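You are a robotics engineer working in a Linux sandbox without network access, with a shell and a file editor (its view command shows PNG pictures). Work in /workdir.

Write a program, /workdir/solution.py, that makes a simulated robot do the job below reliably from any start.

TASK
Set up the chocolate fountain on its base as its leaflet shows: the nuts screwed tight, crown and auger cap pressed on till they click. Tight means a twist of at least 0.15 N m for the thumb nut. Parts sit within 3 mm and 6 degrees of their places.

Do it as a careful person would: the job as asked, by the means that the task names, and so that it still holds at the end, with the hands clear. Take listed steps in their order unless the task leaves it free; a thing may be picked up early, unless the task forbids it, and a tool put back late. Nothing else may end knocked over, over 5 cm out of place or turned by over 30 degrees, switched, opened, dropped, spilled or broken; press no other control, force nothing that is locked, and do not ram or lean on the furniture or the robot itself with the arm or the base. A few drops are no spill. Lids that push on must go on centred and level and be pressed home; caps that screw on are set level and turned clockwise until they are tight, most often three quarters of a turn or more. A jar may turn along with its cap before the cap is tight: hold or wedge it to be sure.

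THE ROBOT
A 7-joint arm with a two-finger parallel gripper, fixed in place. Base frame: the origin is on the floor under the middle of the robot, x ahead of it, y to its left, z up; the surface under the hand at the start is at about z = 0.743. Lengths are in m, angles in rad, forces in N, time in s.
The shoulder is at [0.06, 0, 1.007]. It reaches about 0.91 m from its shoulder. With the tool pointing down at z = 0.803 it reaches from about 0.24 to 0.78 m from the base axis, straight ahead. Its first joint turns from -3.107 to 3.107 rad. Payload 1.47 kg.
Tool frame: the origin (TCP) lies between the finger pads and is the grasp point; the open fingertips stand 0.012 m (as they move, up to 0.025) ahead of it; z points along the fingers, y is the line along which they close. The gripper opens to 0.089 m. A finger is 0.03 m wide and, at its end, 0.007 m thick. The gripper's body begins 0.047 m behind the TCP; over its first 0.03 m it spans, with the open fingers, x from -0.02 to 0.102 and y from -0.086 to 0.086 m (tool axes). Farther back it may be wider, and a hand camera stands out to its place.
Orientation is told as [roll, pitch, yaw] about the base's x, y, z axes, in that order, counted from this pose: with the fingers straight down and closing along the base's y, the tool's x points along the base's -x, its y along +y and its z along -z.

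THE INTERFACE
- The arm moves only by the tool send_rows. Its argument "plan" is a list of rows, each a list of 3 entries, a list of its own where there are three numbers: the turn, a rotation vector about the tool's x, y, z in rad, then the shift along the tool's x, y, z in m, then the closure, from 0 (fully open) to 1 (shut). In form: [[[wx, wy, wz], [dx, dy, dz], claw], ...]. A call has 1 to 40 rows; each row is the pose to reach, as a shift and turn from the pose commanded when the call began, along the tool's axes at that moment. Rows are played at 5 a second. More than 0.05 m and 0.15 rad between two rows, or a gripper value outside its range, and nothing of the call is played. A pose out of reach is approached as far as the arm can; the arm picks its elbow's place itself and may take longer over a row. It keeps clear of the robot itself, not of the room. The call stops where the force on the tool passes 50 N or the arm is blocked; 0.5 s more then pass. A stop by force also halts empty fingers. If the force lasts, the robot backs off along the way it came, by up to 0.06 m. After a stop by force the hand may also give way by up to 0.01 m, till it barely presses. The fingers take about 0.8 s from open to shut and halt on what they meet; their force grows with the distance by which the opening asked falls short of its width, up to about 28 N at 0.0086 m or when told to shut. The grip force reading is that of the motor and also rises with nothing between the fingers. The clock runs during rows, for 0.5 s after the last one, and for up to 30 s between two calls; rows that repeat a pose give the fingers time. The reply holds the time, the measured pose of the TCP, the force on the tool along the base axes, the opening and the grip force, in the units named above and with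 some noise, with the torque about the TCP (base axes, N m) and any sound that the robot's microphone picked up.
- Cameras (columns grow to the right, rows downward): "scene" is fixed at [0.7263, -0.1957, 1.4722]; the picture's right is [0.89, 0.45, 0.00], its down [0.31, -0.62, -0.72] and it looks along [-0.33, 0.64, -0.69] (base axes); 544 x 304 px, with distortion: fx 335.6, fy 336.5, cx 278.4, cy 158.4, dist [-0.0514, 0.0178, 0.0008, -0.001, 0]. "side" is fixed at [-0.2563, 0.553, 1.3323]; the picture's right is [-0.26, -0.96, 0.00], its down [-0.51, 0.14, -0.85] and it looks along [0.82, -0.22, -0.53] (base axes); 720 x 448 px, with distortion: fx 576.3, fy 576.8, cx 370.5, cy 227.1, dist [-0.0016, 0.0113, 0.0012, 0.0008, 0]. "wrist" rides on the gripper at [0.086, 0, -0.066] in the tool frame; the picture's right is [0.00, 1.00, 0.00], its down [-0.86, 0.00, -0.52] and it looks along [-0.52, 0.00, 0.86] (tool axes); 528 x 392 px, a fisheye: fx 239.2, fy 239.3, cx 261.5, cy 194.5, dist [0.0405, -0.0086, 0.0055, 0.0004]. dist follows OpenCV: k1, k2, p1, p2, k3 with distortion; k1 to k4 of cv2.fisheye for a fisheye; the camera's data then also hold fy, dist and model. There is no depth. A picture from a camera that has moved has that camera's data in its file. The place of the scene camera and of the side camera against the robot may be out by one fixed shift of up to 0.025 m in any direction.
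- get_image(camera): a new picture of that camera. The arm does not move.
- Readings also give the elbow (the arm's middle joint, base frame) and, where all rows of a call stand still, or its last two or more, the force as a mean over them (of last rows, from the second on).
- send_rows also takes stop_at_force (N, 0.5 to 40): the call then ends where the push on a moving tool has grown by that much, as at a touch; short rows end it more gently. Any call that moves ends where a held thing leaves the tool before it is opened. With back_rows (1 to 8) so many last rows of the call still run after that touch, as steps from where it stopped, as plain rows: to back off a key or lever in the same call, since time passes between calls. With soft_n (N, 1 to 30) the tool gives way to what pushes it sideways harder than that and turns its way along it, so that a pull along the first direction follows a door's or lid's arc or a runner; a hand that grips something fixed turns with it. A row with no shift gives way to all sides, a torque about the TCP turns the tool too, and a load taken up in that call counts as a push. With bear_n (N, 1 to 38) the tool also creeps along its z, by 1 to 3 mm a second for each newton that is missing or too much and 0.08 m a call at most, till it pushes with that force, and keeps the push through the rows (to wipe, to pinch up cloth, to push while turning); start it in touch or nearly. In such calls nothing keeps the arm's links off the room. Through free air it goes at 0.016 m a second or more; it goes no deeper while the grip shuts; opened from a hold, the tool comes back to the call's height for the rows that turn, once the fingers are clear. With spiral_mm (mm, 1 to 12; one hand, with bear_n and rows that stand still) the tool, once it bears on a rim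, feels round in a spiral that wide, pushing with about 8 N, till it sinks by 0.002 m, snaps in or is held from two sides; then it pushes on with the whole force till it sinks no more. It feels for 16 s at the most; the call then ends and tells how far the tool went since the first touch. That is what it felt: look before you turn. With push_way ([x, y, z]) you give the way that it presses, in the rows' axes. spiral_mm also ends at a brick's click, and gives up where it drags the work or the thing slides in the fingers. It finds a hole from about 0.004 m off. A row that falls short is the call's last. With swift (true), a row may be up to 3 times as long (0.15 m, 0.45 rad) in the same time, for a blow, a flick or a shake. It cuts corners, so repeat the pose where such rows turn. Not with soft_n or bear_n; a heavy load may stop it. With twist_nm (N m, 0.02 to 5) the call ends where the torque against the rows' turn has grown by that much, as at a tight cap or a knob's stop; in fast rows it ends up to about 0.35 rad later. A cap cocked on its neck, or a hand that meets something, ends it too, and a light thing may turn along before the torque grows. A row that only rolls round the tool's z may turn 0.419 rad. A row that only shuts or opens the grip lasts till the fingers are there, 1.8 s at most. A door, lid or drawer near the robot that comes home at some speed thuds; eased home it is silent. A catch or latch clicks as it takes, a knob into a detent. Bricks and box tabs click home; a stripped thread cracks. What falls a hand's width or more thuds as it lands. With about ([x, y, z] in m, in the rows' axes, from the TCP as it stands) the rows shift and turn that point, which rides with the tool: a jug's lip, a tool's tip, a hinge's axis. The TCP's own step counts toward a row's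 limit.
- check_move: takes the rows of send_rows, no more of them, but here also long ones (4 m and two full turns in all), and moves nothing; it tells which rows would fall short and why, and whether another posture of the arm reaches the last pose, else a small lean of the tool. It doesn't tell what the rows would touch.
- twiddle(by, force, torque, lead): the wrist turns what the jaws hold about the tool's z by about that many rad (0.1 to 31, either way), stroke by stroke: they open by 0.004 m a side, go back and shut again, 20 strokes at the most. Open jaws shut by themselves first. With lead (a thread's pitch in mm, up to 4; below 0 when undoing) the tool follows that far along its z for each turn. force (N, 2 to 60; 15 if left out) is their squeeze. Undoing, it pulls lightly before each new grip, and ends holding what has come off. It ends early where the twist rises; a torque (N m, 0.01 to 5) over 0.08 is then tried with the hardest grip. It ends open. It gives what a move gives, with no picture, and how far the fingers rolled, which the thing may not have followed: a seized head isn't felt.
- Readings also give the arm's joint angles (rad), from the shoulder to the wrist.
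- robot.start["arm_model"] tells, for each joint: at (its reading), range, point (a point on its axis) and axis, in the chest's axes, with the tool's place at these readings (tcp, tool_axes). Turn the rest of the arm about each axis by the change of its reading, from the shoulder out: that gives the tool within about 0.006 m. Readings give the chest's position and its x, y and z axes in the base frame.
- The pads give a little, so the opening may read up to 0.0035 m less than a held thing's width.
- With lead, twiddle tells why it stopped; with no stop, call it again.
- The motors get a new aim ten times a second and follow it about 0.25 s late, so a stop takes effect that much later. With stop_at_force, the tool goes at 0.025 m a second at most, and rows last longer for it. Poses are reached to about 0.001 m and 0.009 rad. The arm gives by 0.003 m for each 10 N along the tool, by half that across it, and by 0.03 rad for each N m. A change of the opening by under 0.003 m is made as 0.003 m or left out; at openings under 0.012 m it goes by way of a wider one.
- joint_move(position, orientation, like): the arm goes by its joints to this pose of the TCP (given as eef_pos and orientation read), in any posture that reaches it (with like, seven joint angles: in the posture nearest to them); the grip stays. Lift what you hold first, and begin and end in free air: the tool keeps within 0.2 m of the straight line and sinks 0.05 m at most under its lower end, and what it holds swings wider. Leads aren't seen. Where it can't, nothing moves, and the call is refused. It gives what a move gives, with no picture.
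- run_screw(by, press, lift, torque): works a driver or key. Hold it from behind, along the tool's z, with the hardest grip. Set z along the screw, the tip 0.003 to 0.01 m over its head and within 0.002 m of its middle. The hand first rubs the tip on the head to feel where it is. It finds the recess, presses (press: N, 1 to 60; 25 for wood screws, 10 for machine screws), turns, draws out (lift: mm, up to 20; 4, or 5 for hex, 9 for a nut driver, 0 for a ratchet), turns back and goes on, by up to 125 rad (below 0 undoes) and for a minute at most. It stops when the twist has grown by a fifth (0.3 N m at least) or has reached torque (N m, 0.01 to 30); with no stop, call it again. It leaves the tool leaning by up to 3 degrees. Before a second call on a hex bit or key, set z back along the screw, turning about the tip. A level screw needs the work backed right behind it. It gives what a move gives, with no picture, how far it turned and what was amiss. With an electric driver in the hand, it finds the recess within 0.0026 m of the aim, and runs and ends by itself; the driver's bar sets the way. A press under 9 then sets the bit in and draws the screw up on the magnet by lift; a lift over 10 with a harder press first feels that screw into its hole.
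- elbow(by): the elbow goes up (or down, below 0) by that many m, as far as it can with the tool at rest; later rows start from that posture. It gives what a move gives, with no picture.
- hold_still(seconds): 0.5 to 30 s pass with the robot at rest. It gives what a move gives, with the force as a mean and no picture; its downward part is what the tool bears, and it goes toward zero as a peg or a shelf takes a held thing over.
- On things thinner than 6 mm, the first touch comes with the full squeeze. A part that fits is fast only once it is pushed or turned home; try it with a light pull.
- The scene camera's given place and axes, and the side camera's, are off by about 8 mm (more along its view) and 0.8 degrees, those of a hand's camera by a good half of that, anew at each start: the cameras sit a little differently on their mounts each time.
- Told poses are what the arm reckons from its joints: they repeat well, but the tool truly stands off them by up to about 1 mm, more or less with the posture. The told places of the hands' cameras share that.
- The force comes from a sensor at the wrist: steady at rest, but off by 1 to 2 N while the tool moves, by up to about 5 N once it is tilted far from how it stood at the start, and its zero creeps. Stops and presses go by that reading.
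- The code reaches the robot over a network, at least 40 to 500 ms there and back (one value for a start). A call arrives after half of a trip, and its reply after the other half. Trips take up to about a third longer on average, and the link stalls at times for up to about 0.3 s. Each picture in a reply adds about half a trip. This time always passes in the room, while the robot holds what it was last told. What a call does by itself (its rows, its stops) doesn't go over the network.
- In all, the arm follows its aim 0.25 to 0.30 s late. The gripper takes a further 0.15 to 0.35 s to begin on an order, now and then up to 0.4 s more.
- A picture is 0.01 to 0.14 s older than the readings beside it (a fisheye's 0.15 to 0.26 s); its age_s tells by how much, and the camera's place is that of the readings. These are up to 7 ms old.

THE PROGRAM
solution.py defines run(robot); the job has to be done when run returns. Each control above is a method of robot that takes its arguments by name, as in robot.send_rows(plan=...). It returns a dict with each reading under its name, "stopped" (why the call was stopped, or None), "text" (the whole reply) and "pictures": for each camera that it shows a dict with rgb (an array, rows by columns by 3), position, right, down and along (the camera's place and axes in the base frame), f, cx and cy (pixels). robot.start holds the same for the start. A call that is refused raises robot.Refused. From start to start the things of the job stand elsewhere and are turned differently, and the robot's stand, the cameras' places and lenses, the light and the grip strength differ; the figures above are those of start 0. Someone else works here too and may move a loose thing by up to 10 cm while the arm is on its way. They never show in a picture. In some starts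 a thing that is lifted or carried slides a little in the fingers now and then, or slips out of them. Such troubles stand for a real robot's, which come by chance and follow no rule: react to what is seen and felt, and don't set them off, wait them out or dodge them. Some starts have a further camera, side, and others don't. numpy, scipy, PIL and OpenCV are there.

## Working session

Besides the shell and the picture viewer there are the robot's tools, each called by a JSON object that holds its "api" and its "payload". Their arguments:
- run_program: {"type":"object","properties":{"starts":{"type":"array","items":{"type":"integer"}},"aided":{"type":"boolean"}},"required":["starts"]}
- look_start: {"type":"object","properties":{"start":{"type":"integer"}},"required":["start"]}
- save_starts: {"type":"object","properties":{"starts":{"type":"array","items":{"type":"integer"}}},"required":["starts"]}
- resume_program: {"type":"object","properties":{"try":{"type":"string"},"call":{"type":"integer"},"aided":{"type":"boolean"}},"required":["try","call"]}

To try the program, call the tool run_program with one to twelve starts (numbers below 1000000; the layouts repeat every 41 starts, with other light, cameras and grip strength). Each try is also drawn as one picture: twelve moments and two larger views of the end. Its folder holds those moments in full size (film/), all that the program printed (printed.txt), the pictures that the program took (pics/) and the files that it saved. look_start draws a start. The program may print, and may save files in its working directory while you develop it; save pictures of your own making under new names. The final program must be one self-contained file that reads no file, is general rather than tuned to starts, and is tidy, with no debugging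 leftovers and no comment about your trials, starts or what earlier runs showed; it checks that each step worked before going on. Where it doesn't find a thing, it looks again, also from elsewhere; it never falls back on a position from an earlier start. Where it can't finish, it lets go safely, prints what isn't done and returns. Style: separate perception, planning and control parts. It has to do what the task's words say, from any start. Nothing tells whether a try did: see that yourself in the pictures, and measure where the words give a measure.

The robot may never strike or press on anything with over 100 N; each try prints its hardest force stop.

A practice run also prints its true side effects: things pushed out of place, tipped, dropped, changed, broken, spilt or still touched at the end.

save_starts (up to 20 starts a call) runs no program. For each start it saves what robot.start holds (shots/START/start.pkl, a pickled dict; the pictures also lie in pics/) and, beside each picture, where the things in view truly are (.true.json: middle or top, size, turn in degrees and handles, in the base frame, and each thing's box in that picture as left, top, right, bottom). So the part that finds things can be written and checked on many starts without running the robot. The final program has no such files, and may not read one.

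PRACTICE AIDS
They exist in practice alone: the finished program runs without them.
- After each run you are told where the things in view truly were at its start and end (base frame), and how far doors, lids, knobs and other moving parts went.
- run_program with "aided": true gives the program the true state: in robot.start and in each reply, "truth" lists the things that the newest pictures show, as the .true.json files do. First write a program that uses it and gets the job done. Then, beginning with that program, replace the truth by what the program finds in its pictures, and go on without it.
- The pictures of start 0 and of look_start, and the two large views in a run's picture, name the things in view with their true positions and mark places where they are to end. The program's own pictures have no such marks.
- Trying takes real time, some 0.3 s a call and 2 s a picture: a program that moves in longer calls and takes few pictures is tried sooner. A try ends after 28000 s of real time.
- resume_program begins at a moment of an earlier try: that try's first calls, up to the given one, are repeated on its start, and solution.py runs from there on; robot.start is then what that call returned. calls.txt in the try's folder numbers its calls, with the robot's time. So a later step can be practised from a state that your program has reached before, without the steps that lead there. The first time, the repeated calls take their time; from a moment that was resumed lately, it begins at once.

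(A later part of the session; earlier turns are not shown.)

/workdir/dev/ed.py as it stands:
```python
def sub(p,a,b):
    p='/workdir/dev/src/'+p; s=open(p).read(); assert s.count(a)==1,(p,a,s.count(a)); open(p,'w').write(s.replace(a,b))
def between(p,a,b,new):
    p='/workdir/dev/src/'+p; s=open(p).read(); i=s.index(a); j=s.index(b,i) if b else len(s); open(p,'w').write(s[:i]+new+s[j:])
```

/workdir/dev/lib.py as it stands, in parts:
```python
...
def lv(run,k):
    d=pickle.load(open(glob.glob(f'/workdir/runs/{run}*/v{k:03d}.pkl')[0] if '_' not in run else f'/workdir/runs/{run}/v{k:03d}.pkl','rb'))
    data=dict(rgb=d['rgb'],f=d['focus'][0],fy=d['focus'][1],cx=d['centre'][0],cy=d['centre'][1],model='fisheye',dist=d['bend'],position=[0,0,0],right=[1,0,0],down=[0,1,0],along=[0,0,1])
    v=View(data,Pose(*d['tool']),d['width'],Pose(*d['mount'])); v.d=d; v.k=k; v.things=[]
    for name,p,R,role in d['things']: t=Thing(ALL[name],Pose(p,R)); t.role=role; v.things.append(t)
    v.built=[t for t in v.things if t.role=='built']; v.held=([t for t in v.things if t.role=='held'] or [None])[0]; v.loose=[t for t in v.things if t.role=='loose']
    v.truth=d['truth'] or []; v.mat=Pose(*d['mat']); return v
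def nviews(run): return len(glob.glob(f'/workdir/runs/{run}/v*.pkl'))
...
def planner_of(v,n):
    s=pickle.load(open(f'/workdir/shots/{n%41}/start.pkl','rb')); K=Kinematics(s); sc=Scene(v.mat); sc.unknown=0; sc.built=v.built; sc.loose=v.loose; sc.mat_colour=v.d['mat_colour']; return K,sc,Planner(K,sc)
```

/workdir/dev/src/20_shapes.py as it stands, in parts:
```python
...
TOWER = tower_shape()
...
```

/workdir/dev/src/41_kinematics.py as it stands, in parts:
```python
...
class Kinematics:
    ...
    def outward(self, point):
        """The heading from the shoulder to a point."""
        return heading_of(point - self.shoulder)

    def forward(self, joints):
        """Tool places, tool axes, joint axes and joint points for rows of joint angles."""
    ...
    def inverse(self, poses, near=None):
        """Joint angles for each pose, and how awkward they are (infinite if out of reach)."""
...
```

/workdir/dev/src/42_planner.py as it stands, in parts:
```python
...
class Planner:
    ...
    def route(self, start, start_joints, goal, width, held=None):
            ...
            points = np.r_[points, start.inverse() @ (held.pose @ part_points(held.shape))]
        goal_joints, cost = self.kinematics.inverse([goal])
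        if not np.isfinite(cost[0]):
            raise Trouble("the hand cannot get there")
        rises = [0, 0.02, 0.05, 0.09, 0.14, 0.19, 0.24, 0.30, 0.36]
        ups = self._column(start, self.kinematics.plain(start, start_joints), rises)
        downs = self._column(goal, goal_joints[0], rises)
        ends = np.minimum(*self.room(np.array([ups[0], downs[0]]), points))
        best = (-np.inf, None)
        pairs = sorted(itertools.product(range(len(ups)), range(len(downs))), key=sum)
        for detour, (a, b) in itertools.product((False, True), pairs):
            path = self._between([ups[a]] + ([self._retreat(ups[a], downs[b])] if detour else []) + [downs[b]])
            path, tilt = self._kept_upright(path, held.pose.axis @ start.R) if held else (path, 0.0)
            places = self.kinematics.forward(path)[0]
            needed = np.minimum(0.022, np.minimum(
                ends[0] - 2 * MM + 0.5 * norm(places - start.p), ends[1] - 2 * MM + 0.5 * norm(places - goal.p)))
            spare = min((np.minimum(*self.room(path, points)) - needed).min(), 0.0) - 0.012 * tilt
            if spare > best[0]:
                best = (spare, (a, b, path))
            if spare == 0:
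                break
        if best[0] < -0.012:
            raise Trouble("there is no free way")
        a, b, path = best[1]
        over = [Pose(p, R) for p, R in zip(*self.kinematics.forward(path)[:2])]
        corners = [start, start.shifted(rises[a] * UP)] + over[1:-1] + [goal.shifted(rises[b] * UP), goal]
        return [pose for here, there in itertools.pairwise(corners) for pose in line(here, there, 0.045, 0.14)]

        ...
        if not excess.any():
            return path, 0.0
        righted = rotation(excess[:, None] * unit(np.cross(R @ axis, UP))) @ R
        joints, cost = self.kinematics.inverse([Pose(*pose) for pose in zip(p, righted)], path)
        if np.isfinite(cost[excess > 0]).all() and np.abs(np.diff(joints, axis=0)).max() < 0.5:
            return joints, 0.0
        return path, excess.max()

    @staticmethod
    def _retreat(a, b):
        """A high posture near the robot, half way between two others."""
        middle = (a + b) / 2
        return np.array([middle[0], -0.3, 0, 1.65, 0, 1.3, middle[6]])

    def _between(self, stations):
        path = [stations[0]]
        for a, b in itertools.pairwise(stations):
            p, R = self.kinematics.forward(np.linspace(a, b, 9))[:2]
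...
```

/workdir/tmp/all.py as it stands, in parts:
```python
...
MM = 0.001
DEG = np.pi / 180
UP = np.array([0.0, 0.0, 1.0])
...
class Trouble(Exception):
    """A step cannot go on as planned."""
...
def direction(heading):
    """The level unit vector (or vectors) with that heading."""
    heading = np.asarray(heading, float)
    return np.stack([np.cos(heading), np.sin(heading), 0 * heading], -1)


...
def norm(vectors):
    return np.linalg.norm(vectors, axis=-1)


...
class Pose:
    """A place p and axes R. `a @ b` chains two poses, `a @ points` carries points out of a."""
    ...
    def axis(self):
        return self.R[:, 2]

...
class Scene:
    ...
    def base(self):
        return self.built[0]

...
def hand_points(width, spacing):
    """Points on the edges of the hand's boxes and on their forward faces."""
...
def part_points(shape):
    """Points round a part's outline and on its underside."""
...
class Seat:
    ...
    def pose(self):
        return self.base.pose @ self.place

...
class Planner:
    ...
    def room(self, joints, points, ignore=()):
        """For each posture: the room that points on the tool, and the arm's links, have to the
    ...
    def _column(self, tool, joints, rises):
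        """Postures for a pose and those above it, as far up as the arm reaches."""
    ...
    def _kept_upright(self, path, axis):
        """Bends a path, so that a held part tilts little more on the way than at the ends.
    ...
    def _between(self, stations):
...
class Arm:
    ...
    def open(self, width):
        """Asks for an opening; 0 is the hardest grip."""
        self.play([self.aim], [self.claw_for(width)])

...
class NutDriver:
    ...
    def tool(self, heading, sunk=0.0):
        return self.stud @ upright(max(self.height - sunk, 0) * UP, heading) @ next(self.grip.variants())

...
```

```bash
cd /workdir; cat dev/src/70_job.py dev/tail.py
```

```text
# ======================================================================================
# The job
# ======================================================================================

LEAFLET = [SEAL, AUGER, TOWER, NUT, NUT, NUT, SCREEN, *TIERS, CROWN, CAP]
MOST_SETBACKS = 6
THREAD_PITCH = 1 * MM
TIGHT = 0.17  # N m, a little over what the task asks for
LEAST_STROKE = 38 * DEG


class NutDriver:
    """Turns a nut on a stud clockwise with the fingers, stroke by stroke."""

    def __init__(self, arm, nut, stud, stroke):
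        self.arm, self.nut, self.stud = arm, nut, stud
        self.first, self.last = stroke
        self.height = np.clip(nut.pose.p[2] - stud.p[2], 0, 6.5 * MM)
        self.grip = GRIPS[NUT]

    def tool(self, heading, sunk=0.0):
        return self.stud @ upright(max(self.height - sunk, 0) * UP, heading) @ next(self.grip.variants())

    @property
    def heading(self):
        return wrap(heading_of(self.stud.R.T @ self.arm.aim.R[:, 1]) + np.pi / 2)

    def arc(self, end, step):
        """Tool poses from the present heading to another; clockwise, they follow the thread."""
        start = self.heading
        return [self.tool(heading, max(start - heading, 0) / (2 * np.pi) * THREAD_PITCH)
                for heading in np.linspace(start, end, int(abs(end - start) / step) + 2)[1:]]

    def go_back(self, shut):
        """Lets go of the nut, goes back to the start of the stroke, and may take it anew."""
        arm, opened = self.arm, self.arm.claw_for(self.grip.release)
        poses = [arm.aim] + self.arc(self.first, 20 * DEG) + [self.tool(self.first)] * 3
        if not arm.play(poses, [opened] * (len(poses) - 1) + [1.0 if shut else opened], swift=True):
            raise Trouble(f"the hand was stopped at a thumb nut: {arm.stopped}")
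        if shut and not self.grip.holds(arm.width):
            raise Trouble("the thumb nut is not on its stud")

    def drive(self):
        arm, unloaded, turned = self.arm, self.arm.force, 0.0
        due = 2 * np.pi * (self.height / THREAD_PITCH + 1.5)
        while turned < due + 4 * np.pi:
            self.go_back(shut=True)
            arm.give_way(unloaded)
            poses = self.arc(self.last, 8 * DEG)
            free = arm.play(poses + poses[-1:], twist_nm=0.2)
            if free:
                arm.give_way(unloaded)
            angle = max(self.first - self.heading, 0)
            turned += max(angle, 20 * DEG)
            self.height = max(self.height - angle / (2 * np.pi) * THREAD_PITCH, 0)
            self.nut.pose = self.stud.shifted(self.height * UP)
            if (not free or turned > due) and self.tighten():
                arm.open(self.grip.release)
                arm.play(self.arc((self.first + self.last) / 2, 7 * DEG))
                return
        raise Trouble("a thumb nut does not get tight")

    def tighten(self):
        """Turns on in small steps and measures the twist; tells whether the nut bore enough."""
        arm = self.arm
        self.go_back(shut=False)
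        arm.rest(1.0)
        unloaded, twists = arm.twist_about(self.stud.p), []
        arm.open(0)
        for pose in self.arc(max(self.last, self.first - 36 * DEG), 3 * DEG):
            arm.play([pose] * 3)
            twists.append(arm.twist_about(self.stud.p) - unloaded)
            if sum(twists[-3:]) / 3 > 1.35 * TIGHT or arm.stopped:
                break
        return sum(sorted(twists)[-3:]) / 3 >= TIGHT


class Job(Worker):
    """The leaflet's steps: each part is fetched, put on its seat, made fast and checked."""

    def __init__(self, robot):
        super().__init__(robot)
        self.left = list(LEAFLET)
        self.open_studs = list(STUD_HEADINGS)
        self.home = None  # where the base stood before it was turned
        self.seat = None  # of the part in work
        self.placed = None  # that part, once it has been let go on its seat
        self.clicks = 0  # how many had been heard before it was put on

    def run(self):
        setbacks = 0
        while self.left:
            try:
                if setbacks:
                    self.recover(afresh=setbacks % 2 == 0)
                self.fit_next()
                setbacks = 0
            except Trouble as trouble:
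                setbacks += 1
                if setbacks > MOST_SETBACKS:
                    raise
                print(f"Once more: {trouble}.")
        self.rise(0.08)

    def fit_next(self):
        shape, scene = self.left[0], self.scene
        if not self.placed:
            if not self.held and not scene.find(shape):
                self.survey(self.left)
            self.seat = self.seat_for(shape)
            if not self.held:
                self.fetch(self.seat)
            self.put_on(self.seat)
        thing, seat = self.placed, self.seat
        self.make_fast(thing, seat)
        if not self.sits(thing, seat):
            raise Trouble(f"the {shape.name} does not sit right")
        thing.pose, self.placed = seat.pose, None
        scene.loose.remove(thing)
        scene.built.append(thing)
        self.left.pop(0)
        if shape is NUT:
            self.open_studs.remove(seat.stud)

    def recover(self, afresh):
        """Gets the hand free after a setback and looks again. With `afresh`, the part is taken anew."""
        scene = self.scene
        if self.held and self.still_holds():
            self.lift_clear()
            self.refind_fountain()
            if afresh:
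                self.put_down()
            return
        self.held = None
        self.arm.open(self.arm.width + 6 * MM)
        self.rise(0.06)
        if self.placed:
            self.refind_fountain()
            if self.sits(self.placed, self.seat) or self.seat.is_under(self.placed):
                if afresh and self.placed.shape is not NUT and not self.seat.holds(self.placed):
                    self.placed = None
                return
        self.placed, scene.loose = None, []

    def still_holds(self):
        try:
            self.check_load()
            self.check_held()
        except Trouble:
            return False
        return True

    # -- putting a part on

    def seat_for(self, shape):
        base = self.scene.base
        if shape is SEAL:
            return Seat(base, shape, 0, [30], slack=13)
        if shape is AUGER:
            return Seat(base, shape, 10, [30], slack=3, leeway=42 * DEG)
        if shape is TOWER:
            return Seat(base, shape, 0, [PIN_TOP + 8, 25], period=shape.period)
        if shape is NUT:
            return self.nut_seat(self.reachable_stud())
        if shape is SCREEN:
            self.turn_base_back()
            return Seat(base, shape, 0, [PIN_TOP + 14, 30])
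        if shape in TIERS:
            return Seat(base, shape, 37.5 + 28 * TIERS.index(shape), [PIN_TOP + 8])
        return Seat(base, shape, 149 if shape is CROWN else 157, [PIN_TOP + 6], slack=4)

    def fetch(self, seat):
        things = self.scene.find(seat.shape)
        if not things:
            raise Trouble(f"the {seat.shape.name} is not to be found")
        self.pick(things[0], None if seat.shape is NUT else seat)

    def put_on(self, seat):
        """Lowers the held part onto its seat and lets go."""
        self.clicks = self.arm.clicks
        if seat.shape is NUT:
            return self.start_nut(seat)
        seat.turn(self.planner.turn_for(seat, self.in_hand, self.held))
        self.bring(seat)
        if seat.shape is AUGER:
            self.feel_square(seat)
        self.lower_to(seat, -2 * MM, seat.slack + 2 * MM, DEG * np.array([0, 2, -2] if seat.shape is TOWER else [0]))
        self.placed = self.release()

    def feel_square(self, seat):
        """Turns the auger till it sinks onto the shaft's square, and on to the middle of its play."""
        arm, axis = self.arm, seat.pose.p
        self.lower_to(seat, 3 * MM, 10 * MM)
        arm.move(arm.aim.shifted(-2.5 * MM * UP))
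        for angle in (-48 * DEG, 100 * DEG):
            if arm.turn_to_stop(axis, angle, 0.12):
                break
        first = arm.pose
        if not arm.turn_to_stop(axis, -np.sign(angle) * 35 * DEG, 0.12):
            raise Trouble("the auger does not take the shaft")
        arm.move(arm.aim.toward(first, 0.5), turn=3 * DEG)
        seat.turn(wrap(self.held_pose().yaw - seat.pose.yaw))

    def make_fast(self, thing, seat):
        if thing.shape is SEAL:
            self.press_seal(seat)
        elif thing.shape is NUT:
            self.screw_down(thing, seat)
        elif thing.shape is CROWN:
            self.click_on(thing, seat, 16 * MM, 10 * MM)
        elif thing.shape is CAP:
            self.click_on(thing, seat, CAP.top + 2 * MM, 3 * MM)

    def press_seal(self, seat):
        top = seat.pose @ (SEAL.top * UP)
        self.press(top + 11 * MM * UP, 12.5 * MM, 38, lambda: self.fingertip_height() < top[2] + 0.2 * MM)
        self.rise(0.03)
        self.arm.open(0.04)

    def click_on(self, thing, seat, height, width):
        """Presses a part down, with the fingertips that high on it and that far apart, till it clicks."""
        if self.arm.clicks > self.clicks:
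            return
        self.check_fountain([self.look()], [thing])
        thing.pose = seat.pose
        self.press(seat.pose @ (height * UP), width, 42, lambda: self.arm.clicks > self.clicks)
        self.rise(0.025)
        self.arm.open(0.07)
        if self.arm.clicks == self.clicks:
            raise Trouble(f"the {thing.shape.name} did not click")

    # -- the nuts

    def nut_seat(self, stud):
        return Seat(self.scene.base, NUT, 4, [23], stud=stud)

    def stroke_at(self, pose):
        first, last = self.planner.stroke(pose)
        return first - last

    def start_nut(self, seat):
        """Sets the held nut on its stud and turns it a little, so that the thread takes."""
        arm = self.arm
        first, last = self.planner.stroke(seat.pose)
        seat.turn((first + last) / 2 - heading_of(self.in_hand.inverse().R[:, 1]) - np.pi / 2)
        self.bring(seat)
        self.lower_to(seat, 4 * MM, 4.5 * MM)
        arm.turn_to_stop(seat.pose.p, (last - first) / 2, 0.2)
        self.placed = self.release(rise=0)

    def screw_down(self, nut, seat):
        stud = self.nut_seat(seat.stud).pose
        driver = NutDriver(self.arm, nut, stud, self.planner.stroke(stud))
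        middle = driver.tool((driver.first + driver.last) / 2)
        if self.arm.pose.p[2] > middle.p[2] + 0.01:
            self.travel(middle.shifted(0.025 * UP), driver.grip.release)
            if self.arm.advance(-0.025 * UP):
                raise Trouble("the fingers met something on their way to a thumb nut")
        driver.drive()
        self.rise(0.025)

    def reachable_stud(self):
        """A stud without a nut at which the hand has room to turn. The base is turned if need be."""
        for _ in range(4):
            stud = max(self.open_studs, key=lambda stud: self.stroke_at(self.nut_seat(stud).pose))
            pose, base = self.nut_seat(stud).pose, self.scene.base.pose
            if self.stroke_at(pose) >= LEAST_STROKE:
                return stud
            self.home = self.home or base
            place = self.home.p - 0.025 * direction(self.arm.kinematics.outward(base.p))
            for angle in sorted(np.arange(-100, 101, 10) * DEG, key=abs):
                if self.stroke_at(pose.turned(angle * UP, base.p).shifted(place - base.p)) > 1.4 * LEAST_STROKE:
                    self.turn_base(angle, place)
                    break
        raise Trouble("a stud is out of reach")

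    def turn_base(self, angle, place):
        """Pinches the bowl's rim and draws the base round; it lags a little behind the fingers."""
        arm = self.arm
        if self.held:
            self.put_down()
        (before, *tools, after), end = self.planner.rim_path(angle + 3.5 * DEG * np.sign(angle), place)
        self.travel(before, RIM_OPENING)
        if arm.advance(tools[0].p - before.p, 5, 5 * MM):
            arm.move(before)
            raise Trouble("the fingers met something at the bowl's rim")
        arm.open(0)
        if arm.width > 1.5 * MM:
            arm.play([pose for a, b in itertools.pairwise(tools) for pose in line(a, b, 5 * MM, 2.5 * DEG)] + tools[-1:])
            carry(self.scene.built, end)
        arm.open(RIM_OPENING)
        arm.move(arm.aim.shifted(-0.04 * arm.aim.axis), 0.01)
        self.refind_fountain()

    def turn_base_back(self):
        for _ in range(3):
            if self.home:
                angle = wrap(self.home.yaw - self.scene.base.pose.yaw)
                if abs(angle) > 15 * DEG or norm(self.home.p - self.scene.base.pose.p) > 0.03:
                    self.turn_base(angle, self.home.p)
        self.home = None


def run(robot):
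    job = Job(robot)
    try:
        job.run()
    except Trouble as trouble:
        print(f"Stopped: {trouble}. Not done: {', '.join(shape.name for shape in job.left)}.")


# ---------------------------------------------------------------- development only
import pickle, time, traceback, functools
_L=open('log.txt','w'); _S={'n':0,'t':0,'views':[],'truth':{},'depth':0,'job':None}
np.set_printoptions(suppress=True,linewidth=250,precision=1)
def _log(*a): print(f"{_S['n']:4d} {_S['t']:6.1f}",' '*_S['depth'],*a,file=_L,flush=True)
class _Robot:
    def __init__(s,r): s.r=r; s.start=r.start; s.Refused=r.Refused
    def __getattr__(s,name):
        def call(**k):
            _S['n']+=1
            try: rep=getattr(s.r,name)(**k)
            except s.r.Refused as e: _log('REFUSED',name,e); raise
            _S['t']=rep.get('time_s',_S['t'])
            if name!='get_image':
                extra=[l for l in rep['text'].split('\n') if l.startswith(('heard','stopped'))]
                _log('.',name[:4],len(k.get('plan',())),{a:b for a,b in k.items() if a in('stop_at_force','twist_nm')} or '',np.array(rep['eef_pos'])*1e3,'F',np.array(rep['wrist_force']),'T%.2f'%rep['torque'][2],'h%.1f'%(rep['orientation'][2]/DEG),'w %.1f g %.0f'%(rep['gripper_width']*1e3,rep['grip_force']),'q',np.array(rep['joint angles'])[[2,3,5]],*[e[:90] for e in extra])
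            else: _S['truth']=rep.get('truth')
            return rep
        return call
def _fmt(x):
    if isinstance(x,Thing): return f"<{x.shape.name} {x.pose.p*1e3} t{x.pose.tilt/DEG:.1f}"+(f" y{x.pose.yaw/DEG:.1f}" if x.shape.period else '')+f" s{getattr(x,'share',0):.2f}>"
    if isinstance(x,Seat): return f"seat{x.pose.p*1e3}"
    if isinstance(x,Shape): return x.name
    if isinstance(x,Pose): return f"P{x.p*1e3}h{(heading_of(x.R[:,1])+np.pi/2)/DEG:.0f}/{np.arccos(min(1,abs(x.R[2,2])))/DEG:.0f}"
    if isinstance(x,View): return f"v{x.index}"
    if isinstance(x,(list,tuple)): return '['+' '.join(map(_fmt,x[:15]))+']' if x and not isinstance(x[0],Pose) else '[..]'
    if isinstance(x,(float,np.floating)): return f"{x:.4f}"
    if isinstance(x,np.ndarray): return str(np.round(x,4).tolist())
    return '' if callable(x) else str(x)
def _wrap(cls,name,after=None):
    f=getattr(cls,name)
    @functools.wraps(f)
    def g(s,*a,**k):
        _log('>',name,*map(_fmt,a)); _S['depth']+=1; t=time.process_time()
        try: r=f(s,*a,**k)
        except Trouble as e:
            if not getattr(e,'told',0): _log('TROUBLE',name,e); e.told=1
            raise
        finally: _S['depth']-=1
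        _log('<',name,_fmt(r) if r is not None else '',after(s,*a) if after else '',f'cpu{time.process_time()-t:.0f}')
        return r
    setattr(cls,name,g)
_look=Worker.look
def _look2(s):
    v=_look(s); v.index=len(_S['views']); _S['views'].append(1)
    names={id(x):k for k,x in globals().items() if isinstance(x,Shape)}
    things=[(t.shape.name,t.pose.p,t.pose.R,'built' if t in s.scene.built else 'held' if t is s.held else 'loose') for t in s.scene.things+([s.held] if s.held else [])]
    pickle.dump(dict(rgb=v.rgb,focus=v.focus,centre=v.centre,bend=v.bend,tool=(v.tool.p,v.tool.R),width=v.width,mount=(s.mount.p,s.mount.R),things=things,truth=_S['truth'],call=_S['n'],mat=(s.scene.mat.p,s.scene.mat.R),mat_colour=s.scene.mat_colour),open(f'v{v.index:03d}.pkl','wb'))
    _log('view',v.index); return v
Worker.look=_look2
def _wrapf(name,after):
    f=globals()[name]
    def g(*a,**k):
        pre=after(*a); r=f(*a,**k); _log('=',name,pre,'->',after(*a),_fmt(r)); return r
    globals()[name]=g
for _n in('refit','fit_held','fit_seated'): _wrapf(_n,lambda t,*a:_fmt(t))
_wrapf('fit_fountain',lambda b,*a:_fmt(b[0]))
_wrap(Worker,'survey',lambda s,*a:_fmt(s.scene.things)+' mount '+str(np.r_[(CAMERA_MOUNT.inverse()@s.mount).p,rotation_vector((CAMERA_MOUNT.inverse()@s.mount).R)]*1e3))
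_wrap(Worker,'lower_to',lambda s,seat,*a:'h %.1f'%(s.height_over(seat)*1e3))
_wrap(NutDriver,'tighten',lambda s,*a:'h%.1f '%(s.height*1e3)+str(np.round(np.array(_S['tw'][1:])-_S['tw'][0],2).tolist()+(_S['tw'].clear() or [])))
_S['tw']=[]; _ta=Arm.twist_about
def _ta2(s,p): r=_ta(s,p); _S['tw'].append(r); return r
Arm.twist_about=_ta2
for _n in('put_down','travel','untangle','pick','bring','release','press','sits','refind_fountain','lift_clear'): _wrap(Worker,_n)
for _n in [n for n in vars(Job) if n.startswith(('turn_base','screw_down','recover','feel_','click_on'))]: _wrap(Job,_n)
_wrap(Job,'fit_next',lambda s:'DONE '+str(13-len(s.left)))
_run=run
def run(robot):
    try: _run(_Robot(robot))
    except Exception: _log(traceback.format_exc()); print(traceback.format_exc()[-200:])
    print('time',_S['t'],'calls',_S['n'],'views',len(_S['views']))
```

```bash
cd /workdir; cat dev/t32.py; cat dev/lib.py; cat dev/ed.py; cat dev/t19.py; cat dev/t14.py; ls runs | head -50
```

```text
exec(open('/workdir/dev/lib.py').read())
# routes of all carries in run 026
for s in map(int,sys.argv[1:]):
    run=f'026_start{s}'; prev=None; out=[]
    for k in range(nviews(run)-1):
        v=lv(run,k)
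        if v.held and not (prev and prev.held):
            v2=lv(run,k+1)
            if v2.held and norm(v2.tool.p-v.tool.p)>.02:
                K,sc,P=planner_of(v,s); th=v.held; ih=v.tool.inverse()@th.pose; t0=time.time()
                try:
                    poses=P.route(v.tool,K.inverse([v.tool])[0][0],v2.tool,v.width,th)
                    out.append('%s n%d t%.0f z%.0f %.1fs'%(th.shape.name[:7],len(poses),max((p@ih).tilt for p in poses)/DEG,max(p.p[2] for p in poses)*1e3,time.time()-t0))
                except Trouble as e: out.append(th.shape.name+' !!'+str(e))
        prev=v
    print(s,' | '.join(out))
import pickle,glob,time,json,sys,os
_src=''.join(open(f).read() for f in sorted(glob.glob('/workdir/dev/src/*.py')))
open('/workdir/tmp/all.py','w').write(_src)
exec(compile(_src,'/workdir/tmp/all.py','exec'))
np.set_printoptions(suppress=True,linewidth=220,precision=2)
SHAPES={'fountain base':BASE,'shaft seal':SEAL,'fountain auger':AUGER,'fountain tower':TOWER,'crumb screen':SCREEN,'thumb nut':NUT,'fountain crown':CROWN,'auger cap':CAP,**{t.name:t for t in TIERS}}
def true_thing(t):
    s=SHAPES.get(t['name'])
    if s is None: return None
    c=np.array(t['centre']); y=t['yaw']*DEG; z=t['foot_top_z'][0] if t['tilt']<2 else c[2]-s.top/2
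    if s is BASE: z+=0.072
    if s in(BASE,TOWER): y+=np.pi/2
    if s is TOWER: c=c-0.0113*direction(y)
    th=Thing(s,upright([c[0],c[1],z],y)); th.tilt=t['tilt']; return th
def start_truth(n):
    T={}
    for f in glob.glob(f'/workdir/shots/{n}/pics/*.true.json'):
        for t in json.load(open(f))['things']: T[(t['name'],tuple(t['centre']))]=t
    return [x for x in map(true_thing,T.values()) if x]
def load(run,mount=CAMERA_MOUNT):
    V=[]
    for e in pickle.load(open(f'/workdir/runs/{run}/log.pkl','rb')):
        if 'wrist' in e[1]['pictures']:
            v=View(e[1]['pictures']['wrist'],Pose(e[2],e[3]),e[4] if len(e)>4 else FULL_OPENING,mount); v.tag=e[0]; v.rep=e[1]; V.append(v)
    return V
def mount_of(x): return nudged(CAMERA_MOUNT,np.array(x)*1e-3)
def mount_x(m): d=CAMERA_MOUNT.inverse()@m; return np.r_[d.p,rotation_vector(d.R)]*1e3
def overlay(v,things,others=(),scale=4,half=None,size=None,plain=False,text=''):
    P=np.concatenate([t.edges(v.camera.p)[0] for t in things]); seen=v.sees(P,list(things)+list(others)); uv=v.pixels(P)
    lo,hi=uv.min(0),uv.max(0); c=(lo+hi)/2; half=half or (hi-lo).max()/2+6
    if size: scale=size/(2*half)
    n=int(round(2*half*scale)); M=np.array([[scale,0,-(c[0]-half)*scale],[0,scale,-(c[1]-half)*scale]])
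    im=cv2.warpAffine(v.rgb[...,::-1],M,(n,n),flags=cv2.INTER_CUBIC)
    if not plain:
        for u in uv[seen]: cv2.circle(im,tuple(int(a) for a in (M@[*u,1])*16),13,(0,255,0),-1,cv2.LINE_AA,4)
    cv2.putText(im,text,(3,14),0,.45,(0,255,255)); return im
def sheet(ims,cols,name='a'):
    ims=list(ims); ims+=[ims[0]*0]*(-len(ims)%cols)
    cv2.imwrite(f'/workdir/tmp/{name}.png',np.vstack([np.hstack(ims[i:i+cols]) for i in range(0,len(ims),cols)]))
ALL={s.name:s for s in [BASE,SEAL,AUGER,TOWER,NUT,SCREEN,CROWN,CAP]+TIERS}
def lv(run,k):
    d=pickle.load(open(glob.glob(f'/workdir/runs/{run}*/v{k:03d}.pkl')[0] if '_' not in run else f'/workdir/runs/{run}/v{k:03d}.pkl','rb'))
    data=dict(rgb=d['rgb'],f=d['focus'][0],fy=d['focus'][1],cx=d['centre'][0],cy=d['centre'][1],model='fisheye',dist=d['bend'],position=[0,0,0],right=[1,0,0],down=[0,1,0],along=[0,0,1])
    v=View(data,Pose(*d['tool']),d['width'],Pose(*d['mount'])); v.d=d; v.k=k; v.things=[]
    for name,p,R,role in d['things']: t=Thing(ALL[name],Pose(p,R)); t.role=role; v.things.append(t)
    v.built=[t for t in v.things if t.role=='built']; v.held=([t for t in v.things if t.role=='held'] or [None])[0]; v.loose=[t for t in v.things if t.role=='loose']
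    v.truth=d['truth'] or []; v.mat=Pose(*d['mat']); return v
def nviews(run): return len(glob.glob(f'/workdir/runs/{run}/v*.pkl'))
def full(v,things=None,scale=1.0,plain=False):
    things=v.things if things is None else things
    im=cv2.resize(v.rgb[...,::-1],None,fx=scale,fy=scale,interpolation=cv2.INTER_CUBIC)
    if things and not plain:
        P=np.concatenate([t.edges(v.camera.p)[0] for t in things]); uv=v.pixels(P[v.sees(P,v.things)])
        for u in uv: cv2.circle(im,tuple(int(a) for a in ((u+.5)*scale-.5)*16),10,(0,255,0),-1,cv2.LINE_AA,4)
    cv2.putText(im,f"v{v.k} c{v.d['call']}",(3,14),0,.45,(0,255,255)); return im
def planner_of(v,n):
    s=pickle.load(open(f'/workdir/shots/{n%41}/start.pkl','rb')); K=Kinematics(s); sc=Scene(v.mat); sc.unknown=0; sc.built=v.built; sc.loose=v.loose; sc.mat_colour=v.d['mat_colour']; return K,sc,Planner(K,sc)
def sub(p,a,b):
    p='/workdir/dev/src/'+p; s=open(p).read(); assert s.count(a)==1,(p,a,s.count(a)); open(p,'w').write(s.replace(a,b))
def between(p,a,b,new):
    p='/workdir/dev/src/'+p; s=open(p).read(); i=s.index(a); j=s.index(b,i) if b else len(s); open(p,'w').write(s[:i]+new+s[j:])
# offline: is there a plan for every part in every known layout?
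exec(open('/workdir/dev/lib.py').read())
for n in map(int,sys.argv[1:]):
    s=pickle.load(open(f'/workdir/shots/{n}/start.pkl','rb')); K=Kinematics(s); T=start_truth(n)
    U=[]
    for t in T:
        if not any(norm(t.pose.p-u.pose.p)<0.005 for u in U): U.append(t)
    mat=find_mat([Picture(p) for p in s['pictures'].values()])
    if mat.R[:,1]@(mat.p-K.shoulder)<0: mat=mat@upright([0,0,0],np.pi)
    sc=Scene(mat); sc.unknown=0; sc.built=[t for t in U if t.shape is BASE]; sc.loose=[t for t in U if t.shape is not BASE]; P=Planner(K,sc); b=sc.base
    seats=[Seat(b,SEAL,0,[30]),Seat(b,AUGER,10,[30],leeway=42*DEG),Seat(b,TOWER,0,[180,25],period=120*DEG)]+[Seat(b,NUT,4,[23],stud=a) for a in STUD_HEADINGS[[1,2,0]]]+[Seat(b,SCREEN,0,[186,30])]+[Seat(b,t,37.5+28*k,[180]) for k,t in enumerate(TIERS)]+[Seat(b,CROWN,149,[178]),Seat(b,CAP,157,[178])]
    out=[]; t0=time.time()
    for seat in seats:
        th=(sc.find(seat.shape) or [None])[0]; nm=seat.shape.name[:5]
        if th is None: out.append(nm+' ?'); sc.built.append(Thing(seat.shape,seat.pose)); continue
        try:
            tool=P.grasp(th,None if seat.shape is NUT else seat); o=f'{nm} {np.arccos(min(1,-tool.R[2,2]))/DEG:.0f}'
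            if seat.shape is NUT:
                f,l=P.stroke(seat.pose); o+=f' s{(f-l)/DEG:.0f}'
                if f-l<LEAST_STROKE:
                    home=b.pose; place=home.p-0.025*direction(K.outward(home.p))
                    for it in range(4):
                        for angle in sorted(np.arange(-100,101,10)*DEG,key=abs):
                            f,l=P.stroke(seat.pose.turned(angle*UP,b.pose.p).shifted(place-b.pose.p))
                            if f-l>1.4*LEAST_STROKE: break
                        arc,end=P.rim_path(angle+3.5*DEG*np.sign(angle),place); o+=f' turn{angle/DEG:.0f}/{wrap(end.yaw-b.pose.yaw)/DEG:.0f} miss{norm(end.p-place)*1e3:.0f} az{wrap(heading_of(arc[0].p-b.pose.p)-K.outward(b.pose.p))/DEG:.0f}'
                        carry(sc.built,end); f,l=P.stroke(seat.pose); o+=f' s{(f-l)/DEG:.0f}'
                        if f-l>LEAST_STROKE: break
                    for it in range(3):
                        angle=wrap(home.yaw-b.pose.yaw)
                        if abs(angle)>15*DEG or norm(home.p-b.pose.p)>0.03:
                            arc,end=P.rim_path(angle,home.p); o+=f' back{angle/DEG:.0f}/{wrap(end.yaw-b.pose.yaw)/DEG:.0f} miss{norm(end.p-home.p)*1e3:.0f}'; carry(sc.built,end)
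            else: P.turn_for(seat,tool.inverse()@th.pose,th)
            if seat.shape in (SEAL,CROWN,CAP): o+=f' p{np.arccos(-P.fingertips_over(seat.pose.p+.025*UP,.01).R[2,2])/DEG:.0f}'
            out.append(o)
        except Trouble as e: out.append(f'{nm} FAIL({e})')
        sc.loose.remove(th); th.pose=seat.pose; sc.built.append(th)
    print(n,f'{time.time()-t0:.0f}s',' | '.join(o for o in out if 'thumb' in o or 'FAIL' in o or '?' in o),flush=True)
exec(open('/workdir/dev/lib.py').read())
W=[BASE,TOWER,AUGER,SCREEN]+TIERS+[CROWN,CAP,SEAL,NUT,NUT,NUT]
for n in map(int,sys.argv[1:]):
    V=load(f'021_start{n}'); T=start_truth(n); t0=time.time()
    m,s=calibrate(V,CAMERA_MOUNT,[4*MM,4*MM,10*MM]+[0.012]*3); V=V[:7]
    mat=find_mat(V); mc=colour_of_mat(mat,V); top=TopView(V,mat,MAT_SIZE+0.24,mc)
    F=detect([BASE],V,top,[]); m,s=calibrate(V,m,[1*MM]*3+[0.007]*3,F); F+=detect(W[1:],V,TopView(V,mat,MAT_SIZE+0.24,mc),F)
    print(n,len(F),'t',round(time.time()-t0,1),end=' ')
    for th in F:
        tr=min([t for t in T if t.shape is th.shape],key=lambda t:norm(t.pose.p-th.pose.p)); d=(th.pose.p-tr.pose.p)*1e3
        print(f'{th.shape.name[:7]} {th.share:.2f} {norm(d):.1f}'+(f' y{wrap(th.pose.yaw-tr.pose.yaw,th.shape.period)/DEG:.1f}' if th.shape.period else ''),end='| ')
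    print()
003_start4
004_start0
005_start0
006_start0
006_start18
006_start4
007_start4
008_start4
009_start4
010_start7
011_start7
012_start7
013_start7
014_start7
015_start7
016_start7
017_start7
018_start7
019_start7
020_start7
021_start0
021_start1
021_start2
021_start3
021_start4
021_start5
021_start6
021_start7
021_start8
021_start9
022_start4
023_start0
023_start11
023_start2
023_start7
024_start0
024_start11
024_start2
024_start7
025_start0
025_start11
025_start7
026_start0
026_start1
026_start10
026_start2
026_start20
026_start3
026_start4
026_start5
```

```bash
cd /workdir; cat > dev/t33.py <<'EOF'
exec(open('/workdir/dev/lib.py').read())
for s in map(int,sys.argv[1:]):
    run=f'026_start{s}'; prev=None
    for k in range(nviews(run)-1):
        v=lv(run,k)
        if v.held and v.held.shape is TOWER and not (prev and prev.held):
            v2=lv(run,k+1)
            K,sc,P=planner_of(v,s); th=v.held; ih=v.tool.inverse()@th.pose
            start,goal=v.tool,v2.tool
            j0=K.inverse([start])[0][0]; j1=K.inverse([goal])[0][0]
            print(s,k,'start',start.p,j0,'goal',goal.p,j1,'base',sc.base.pose.p, 'out',K.outward(start.p)/DEG,K.outward(goal.p)/DEG)
            rises=[0, 0.02, 0.05, 0.09, 0.14, 0.19, 0.24, 0.30, 0.36]
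            ups=P._column(start,j0,rises); downs=P._column(goal,j1,rises); print(len(ups),len(downs))
            points=np.r_[hand_points(v.width,14*MM), start.inverse()@(th.pose@part_points(TOWER))]
            ends=np.minimum(*P.room(np.array([ups[0],downs[0]]),points)); print('ends',ends)
            for a in range(len(ups)):
              for b in (0,len(downs)-1):
                path=P._between([ups[a],downs[b]]); path2,tilt=P._kept_upright(path,th.pose.axis@start.R)
                r=P.room(path2,points); places=K.forward(path2)[0]
                print(a,b,'tilt %.0f'%(tilt/DEG),'parts %.1f @%d/%d'%(r[0].min()*1e3,r[0].argmin(),len(path)),'sur %.1f'%(r[1].min()*1e3), 'z',places[:,2].min())
            break
        prev=v
EOF
python3 dev/t33.py 7 8 | head -60
```

```text
7 25 start [0.62 0.08 0.95] [ 0.3   0.7   0.    1.11 -0.36  1.74  2.42] goal [ 0.55 -0.1   1.16] [ 0.05  0.27  0.    1.22 -0.52  1.86  1.88] base [ 0.55 -0.11  0.81] out 7.800049568761864 -11.791586527415808
4 3
ends [0.04 0.01]
0 0 tilt 0 parts -12.0 @6/9 sur 35.0 z 0.9482966148546844
0 2 tilt 0 parts -1.0 @6/10 sur 35.0 z 0.9482966148546844
1 0 tilt 0 parts -13.0 @5/8 sur 35.0 z 0.9682964914797649
1 2 tilt 0 parts 2.8 @6/9 sur 35.0 z 0.9682964914797649
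2 0 tilt 0 parts -11.0 @5/8 sur 35.0 z 0.9982819620215422
2 2 tilt 0 parts 5.0 @5/9 sur 35.0 z 0.9982819620215422
3 0 tilt 0 parts -6.0 @4/7 sur 35.0 z 1.038291015758571
3 2 tilt 0 parts 11.0 @5/8 sur 35.0 z 1.038291015758571
8 18 start [0.56 0.03 0.95] [-0.07  0.54  0.    1.35  0.26  1.73 -2.66] goal [ 0.55 -0.16  1.16] [-0.57  0.31  0.    1.15  0.52  1.86 -1.85] base [ 0.55 -0.16  0.82] out 3.1955361993812166 -18.150107485738978
5 3
ends [0.03 0.01]
0 0 tilt 0 parts -14.0 @7/11 sur 35.0 z 0.9486991490074528
0 2 tilt 0 parts -6.0 @7/12 sur 35.0 z 0.9486991490074528
1 0 tilt 0 parts -12.0 @7/11 sur 35.0 z 0.9686982440243914
1 2 tilt 0 parts -6.0 @7/12 sur 35.0 z 0.9686982440243914
2 0 tilt 0 parts -10.0 @7/11 sur 35.0 z 0.9986926304047792
2 2 tilt 0 parts -3.0 @7/12 sur 35.0 z 0.9986926304047792
3 0 tilt 0 parts -9.0 @7/11 sur 35.0 z 1.0386676788070321
3 2 tilt 0 parts 5.0 @6/11 sur 35.0 z 1.0386676788070321
4 0 tilt 0 parts -2.0 @6/11 sur 35.0 z 1.0886900114564397
4 2 tilt 0 parts 12.0 @6/11 sur 35.0 z 1.0886900114564397
```

```bash
cd /workdir; python3 - <<'EOF'
exec(open('dev/ed.py').read())
between('42_planner.py','        best = (-np.inf, None)\n        pairs =','        over = [Pose(p, R)','''        best = (-np.inf, None)
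        pairs = sorted(itertools.product(range(len(ups)), range(len(downs))), key=sum)
        for detour, (a, b) in itertools.product((None, self._arch, self._retreat), pairs):
            path = self._between([ups[a]] + ([detour(ups[a], downs[b])] if detour else []) + [downs[b]])
            path, tilt = self._kept_upright(path, held.pose.axis @ start.R) if held else (path, 0.0)
            places = self.kinematics.forward(path)[0]
            needed = np.minimum(0.022, np.minimum(
                ends[0] - 2 * MM + 0.5 * norm(places - start.p), ends[1] - 2 * MM + 0.5 * norm(places - goal.p)))
            spare = min((np.minimum(*self.room(path, points)) - needed).min(), 0.0)
            if spare > -0.012 and spare - 0.02 * tilt > best[0]:
                best = (spare - 0.02 * tilt, (a, b, path))
            if best[0] == 0:
                break
        if best[1] is None:
            raise Trouble("there is no free way")
        a, b, path = best[1]
''')
sub('42_planner.py','''    @staticmethod
    def _retreat(a, b):''','''    def _arch(self, a, b):
        """A posture half way between two others, a little higher than both and nearer to the robot."""
        middle = (a + b) / 2
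        p, R = self.kinematics.forward(np.array([middle, a, b]))[:2]
        top = p[0] + (p[1:, 2].max() + 0.02 - p[0, 2]) * UP - 0.05 * direction(self.kinematics.outward(p[0]))
        joints, cost = self.kinematics.inverse([Pose(top, R[0])], middle)
        return joints[0] if np.isfinite(cost[0]) else middle

    @staticmethod
    def _retreat(a, b):''')
EOF
python3 dev/t32.py 7 8 0 1 2 3 4 5 10 | cut -c1-600
```

```text
7 shaft s n11 t4 z927 0.1s | auger n24 t8 z1118 0.1s | tower n12 t0 z1200 0.1s | tower n33 t8 z1351 0.3s | tower n14 t1 z1200 0.2s | thumb n n29 t7 z1009 0.1s | thumb n n9 t3 z953 0.1s | thumb n n12 t2 z1009 0.1s | crumb s n57 t8 z1182 0.4s | largest n39 t9 z1272 2.2s | large t n67 t10 z1187 0.8s | small t n53 t9 z1081 0.6s | smalles n13 t1 z1062 0.1s | crown n15 t6 z1078 0.2s | auger c n19 t10 z1131 0.1s
8 shaft s n16 t1 z1000 0.1s | auger n23 t8 z1119 0.1s | tower n14 t2 z1202 0.2s | thumb n n31 t8 z1010 0.1s | thumb n n22 t5 z1058 0.1s | thumb n n26 t17 z1061 0.1s | crumb s n57 t9 z1183 0.3s | largest n55 t9 z1149 1.7s | large t n64 t9 z1110 0.7s | small t n54 t9 z1092 0.6s | smalles n46 t9 z1093 0.4s | crown n23 t9 z1166 0.1s | auger c n22 t10 z1129 0.3s
0 shaft s n27 t7 z952 0.2s | auger n8 t0 z997 0.1s | tower n14 t1 z1251 0.1s | thumb n n25 t19 z1109 0.2s | thumb n n47 t11 z1080 1.6s | thumb n n8 t4 z923 0.3s | crumb s n15 t1 z1132 0.1s | largest n34 t8 z1271 1.4s | large t n16 t5 z1091 0.1s | small t n13 t2 z1134 0.1s | smalles n30 t9 z1184 0.3s | crown n23 t8 z1216 0.2s | auger c n24 t10 z1178 0.1s
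1 shaft s n15 t4 z1004 0.1s | auger n24 t8 z1118 0.1s | tower n13 t2 z1202 0.1s | thumb n n49 t11 z1111 0.6s | thumb n n11 t5 z954 0.1s | thumb n n14 t4 z1006 0.1s | crumb s n54 t9 z1133 0.4s | largest n16 t6 z1128 0.1s | large t n37 t9 z1271 1.3s | small t n12 t2 z1091 0.1s | smalles n19 t9 z1233 0.3s | crown n18 t8 z1118 0.2s | auger c n22 t10 z1129 0.1s
2 shaft s n18 t2 z901 0.1s | auger n28 t9 z1119 0.1s | tower n19 t8 z1253 0.1s | thumb n n15 t2 z975 0.1s | thumb n n46 t11 z1111 0.3s | thumb n n21 t3 z1010 0.1s | crumb s n44 t9 z1271 0.7s | largest n17 t8 z1128 0.1s | large t n61 t11 z1188 0.8s | small t n13 t2 z1091 0.1s | smalles n14 t2 z1092 0.1s | crown n23 t10 z1168 0.1s | auger c n20 t11 z1129 0.1s
3 shaft s n49 t9 z966 0.1s | auger n26 t8 z1028 0.2s | tower n15 t1 z1202 0.1s | tower n16 t1 z1189 0.1s | thumb n n24 t7 z1006 0.1s | thumb n n41 t12 z1168 0.5s | thumb n n24 t17 z1060 0.1s | crumb s n53 t9 z1233 0.3s | largest n37 t9 z1271 2.2s | large t n16 t2 z1131 0.1s | small t n46 t9 z1083 0.5s | smalles n14 t2 z1092 0.1s | crown n21 t9 z1168 0.2s | auger c n20 t10 z1129 0.1s
4 shaft s n18 t3 z1012 0.1s | auger n26 t8 z1028 0.1s | tower n13 t2 z1212 0.1s | thumb n n26 t5 z1010 0.1s | thumb n n14 t3 z1009 0.1s | thumb n n48 t12 z1168 0.6s | crumb s n57 t9 z1183 0.3s | largest n39 t8 z1271 1.4s | large t n66 t10 z1188 0.7s | small t n13 t4 z1090 0.1s | smalles n12 t1 z1064 0.1s | crown n22 t9 z1167 0.3s | auger c n24 t10 z1129 0.3s
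5 shaft s n12 t2 z901 0.1s | auger n27 t8 z1027 0.1s | tower n23 t8 z1301 0.1s | thumb n n50 t11 z1169 0.7s | thumb n n25 t9 z1059 0.2s | thumb n n14 t3 z1009 0.1s | crumb s n56 t9 z1132 0.4s | largest n36 t8 z1271 1.5s | large t n16 t4 z1089 0.1s | small t n43 t9 z1081 0.4s | smalles n40 t9 z1093 0.4s | crown n26 t6 z1075 0.3s | auger c n23 t10 z1177 0.1s
10 shaft s n15 t5 z951 0.1s | auger n26 t8 z1027 0.1s | tower n14 t4 z1212 0.1s | thumb n n10 t1 z1009 0.1s | thumb n n25 t18 z1009 0.1s | thumb n n39 t11 z974 0.9s | crumb s n51 t10 z1130 0.3s | largest n16 t6 z1126 0.1s
```

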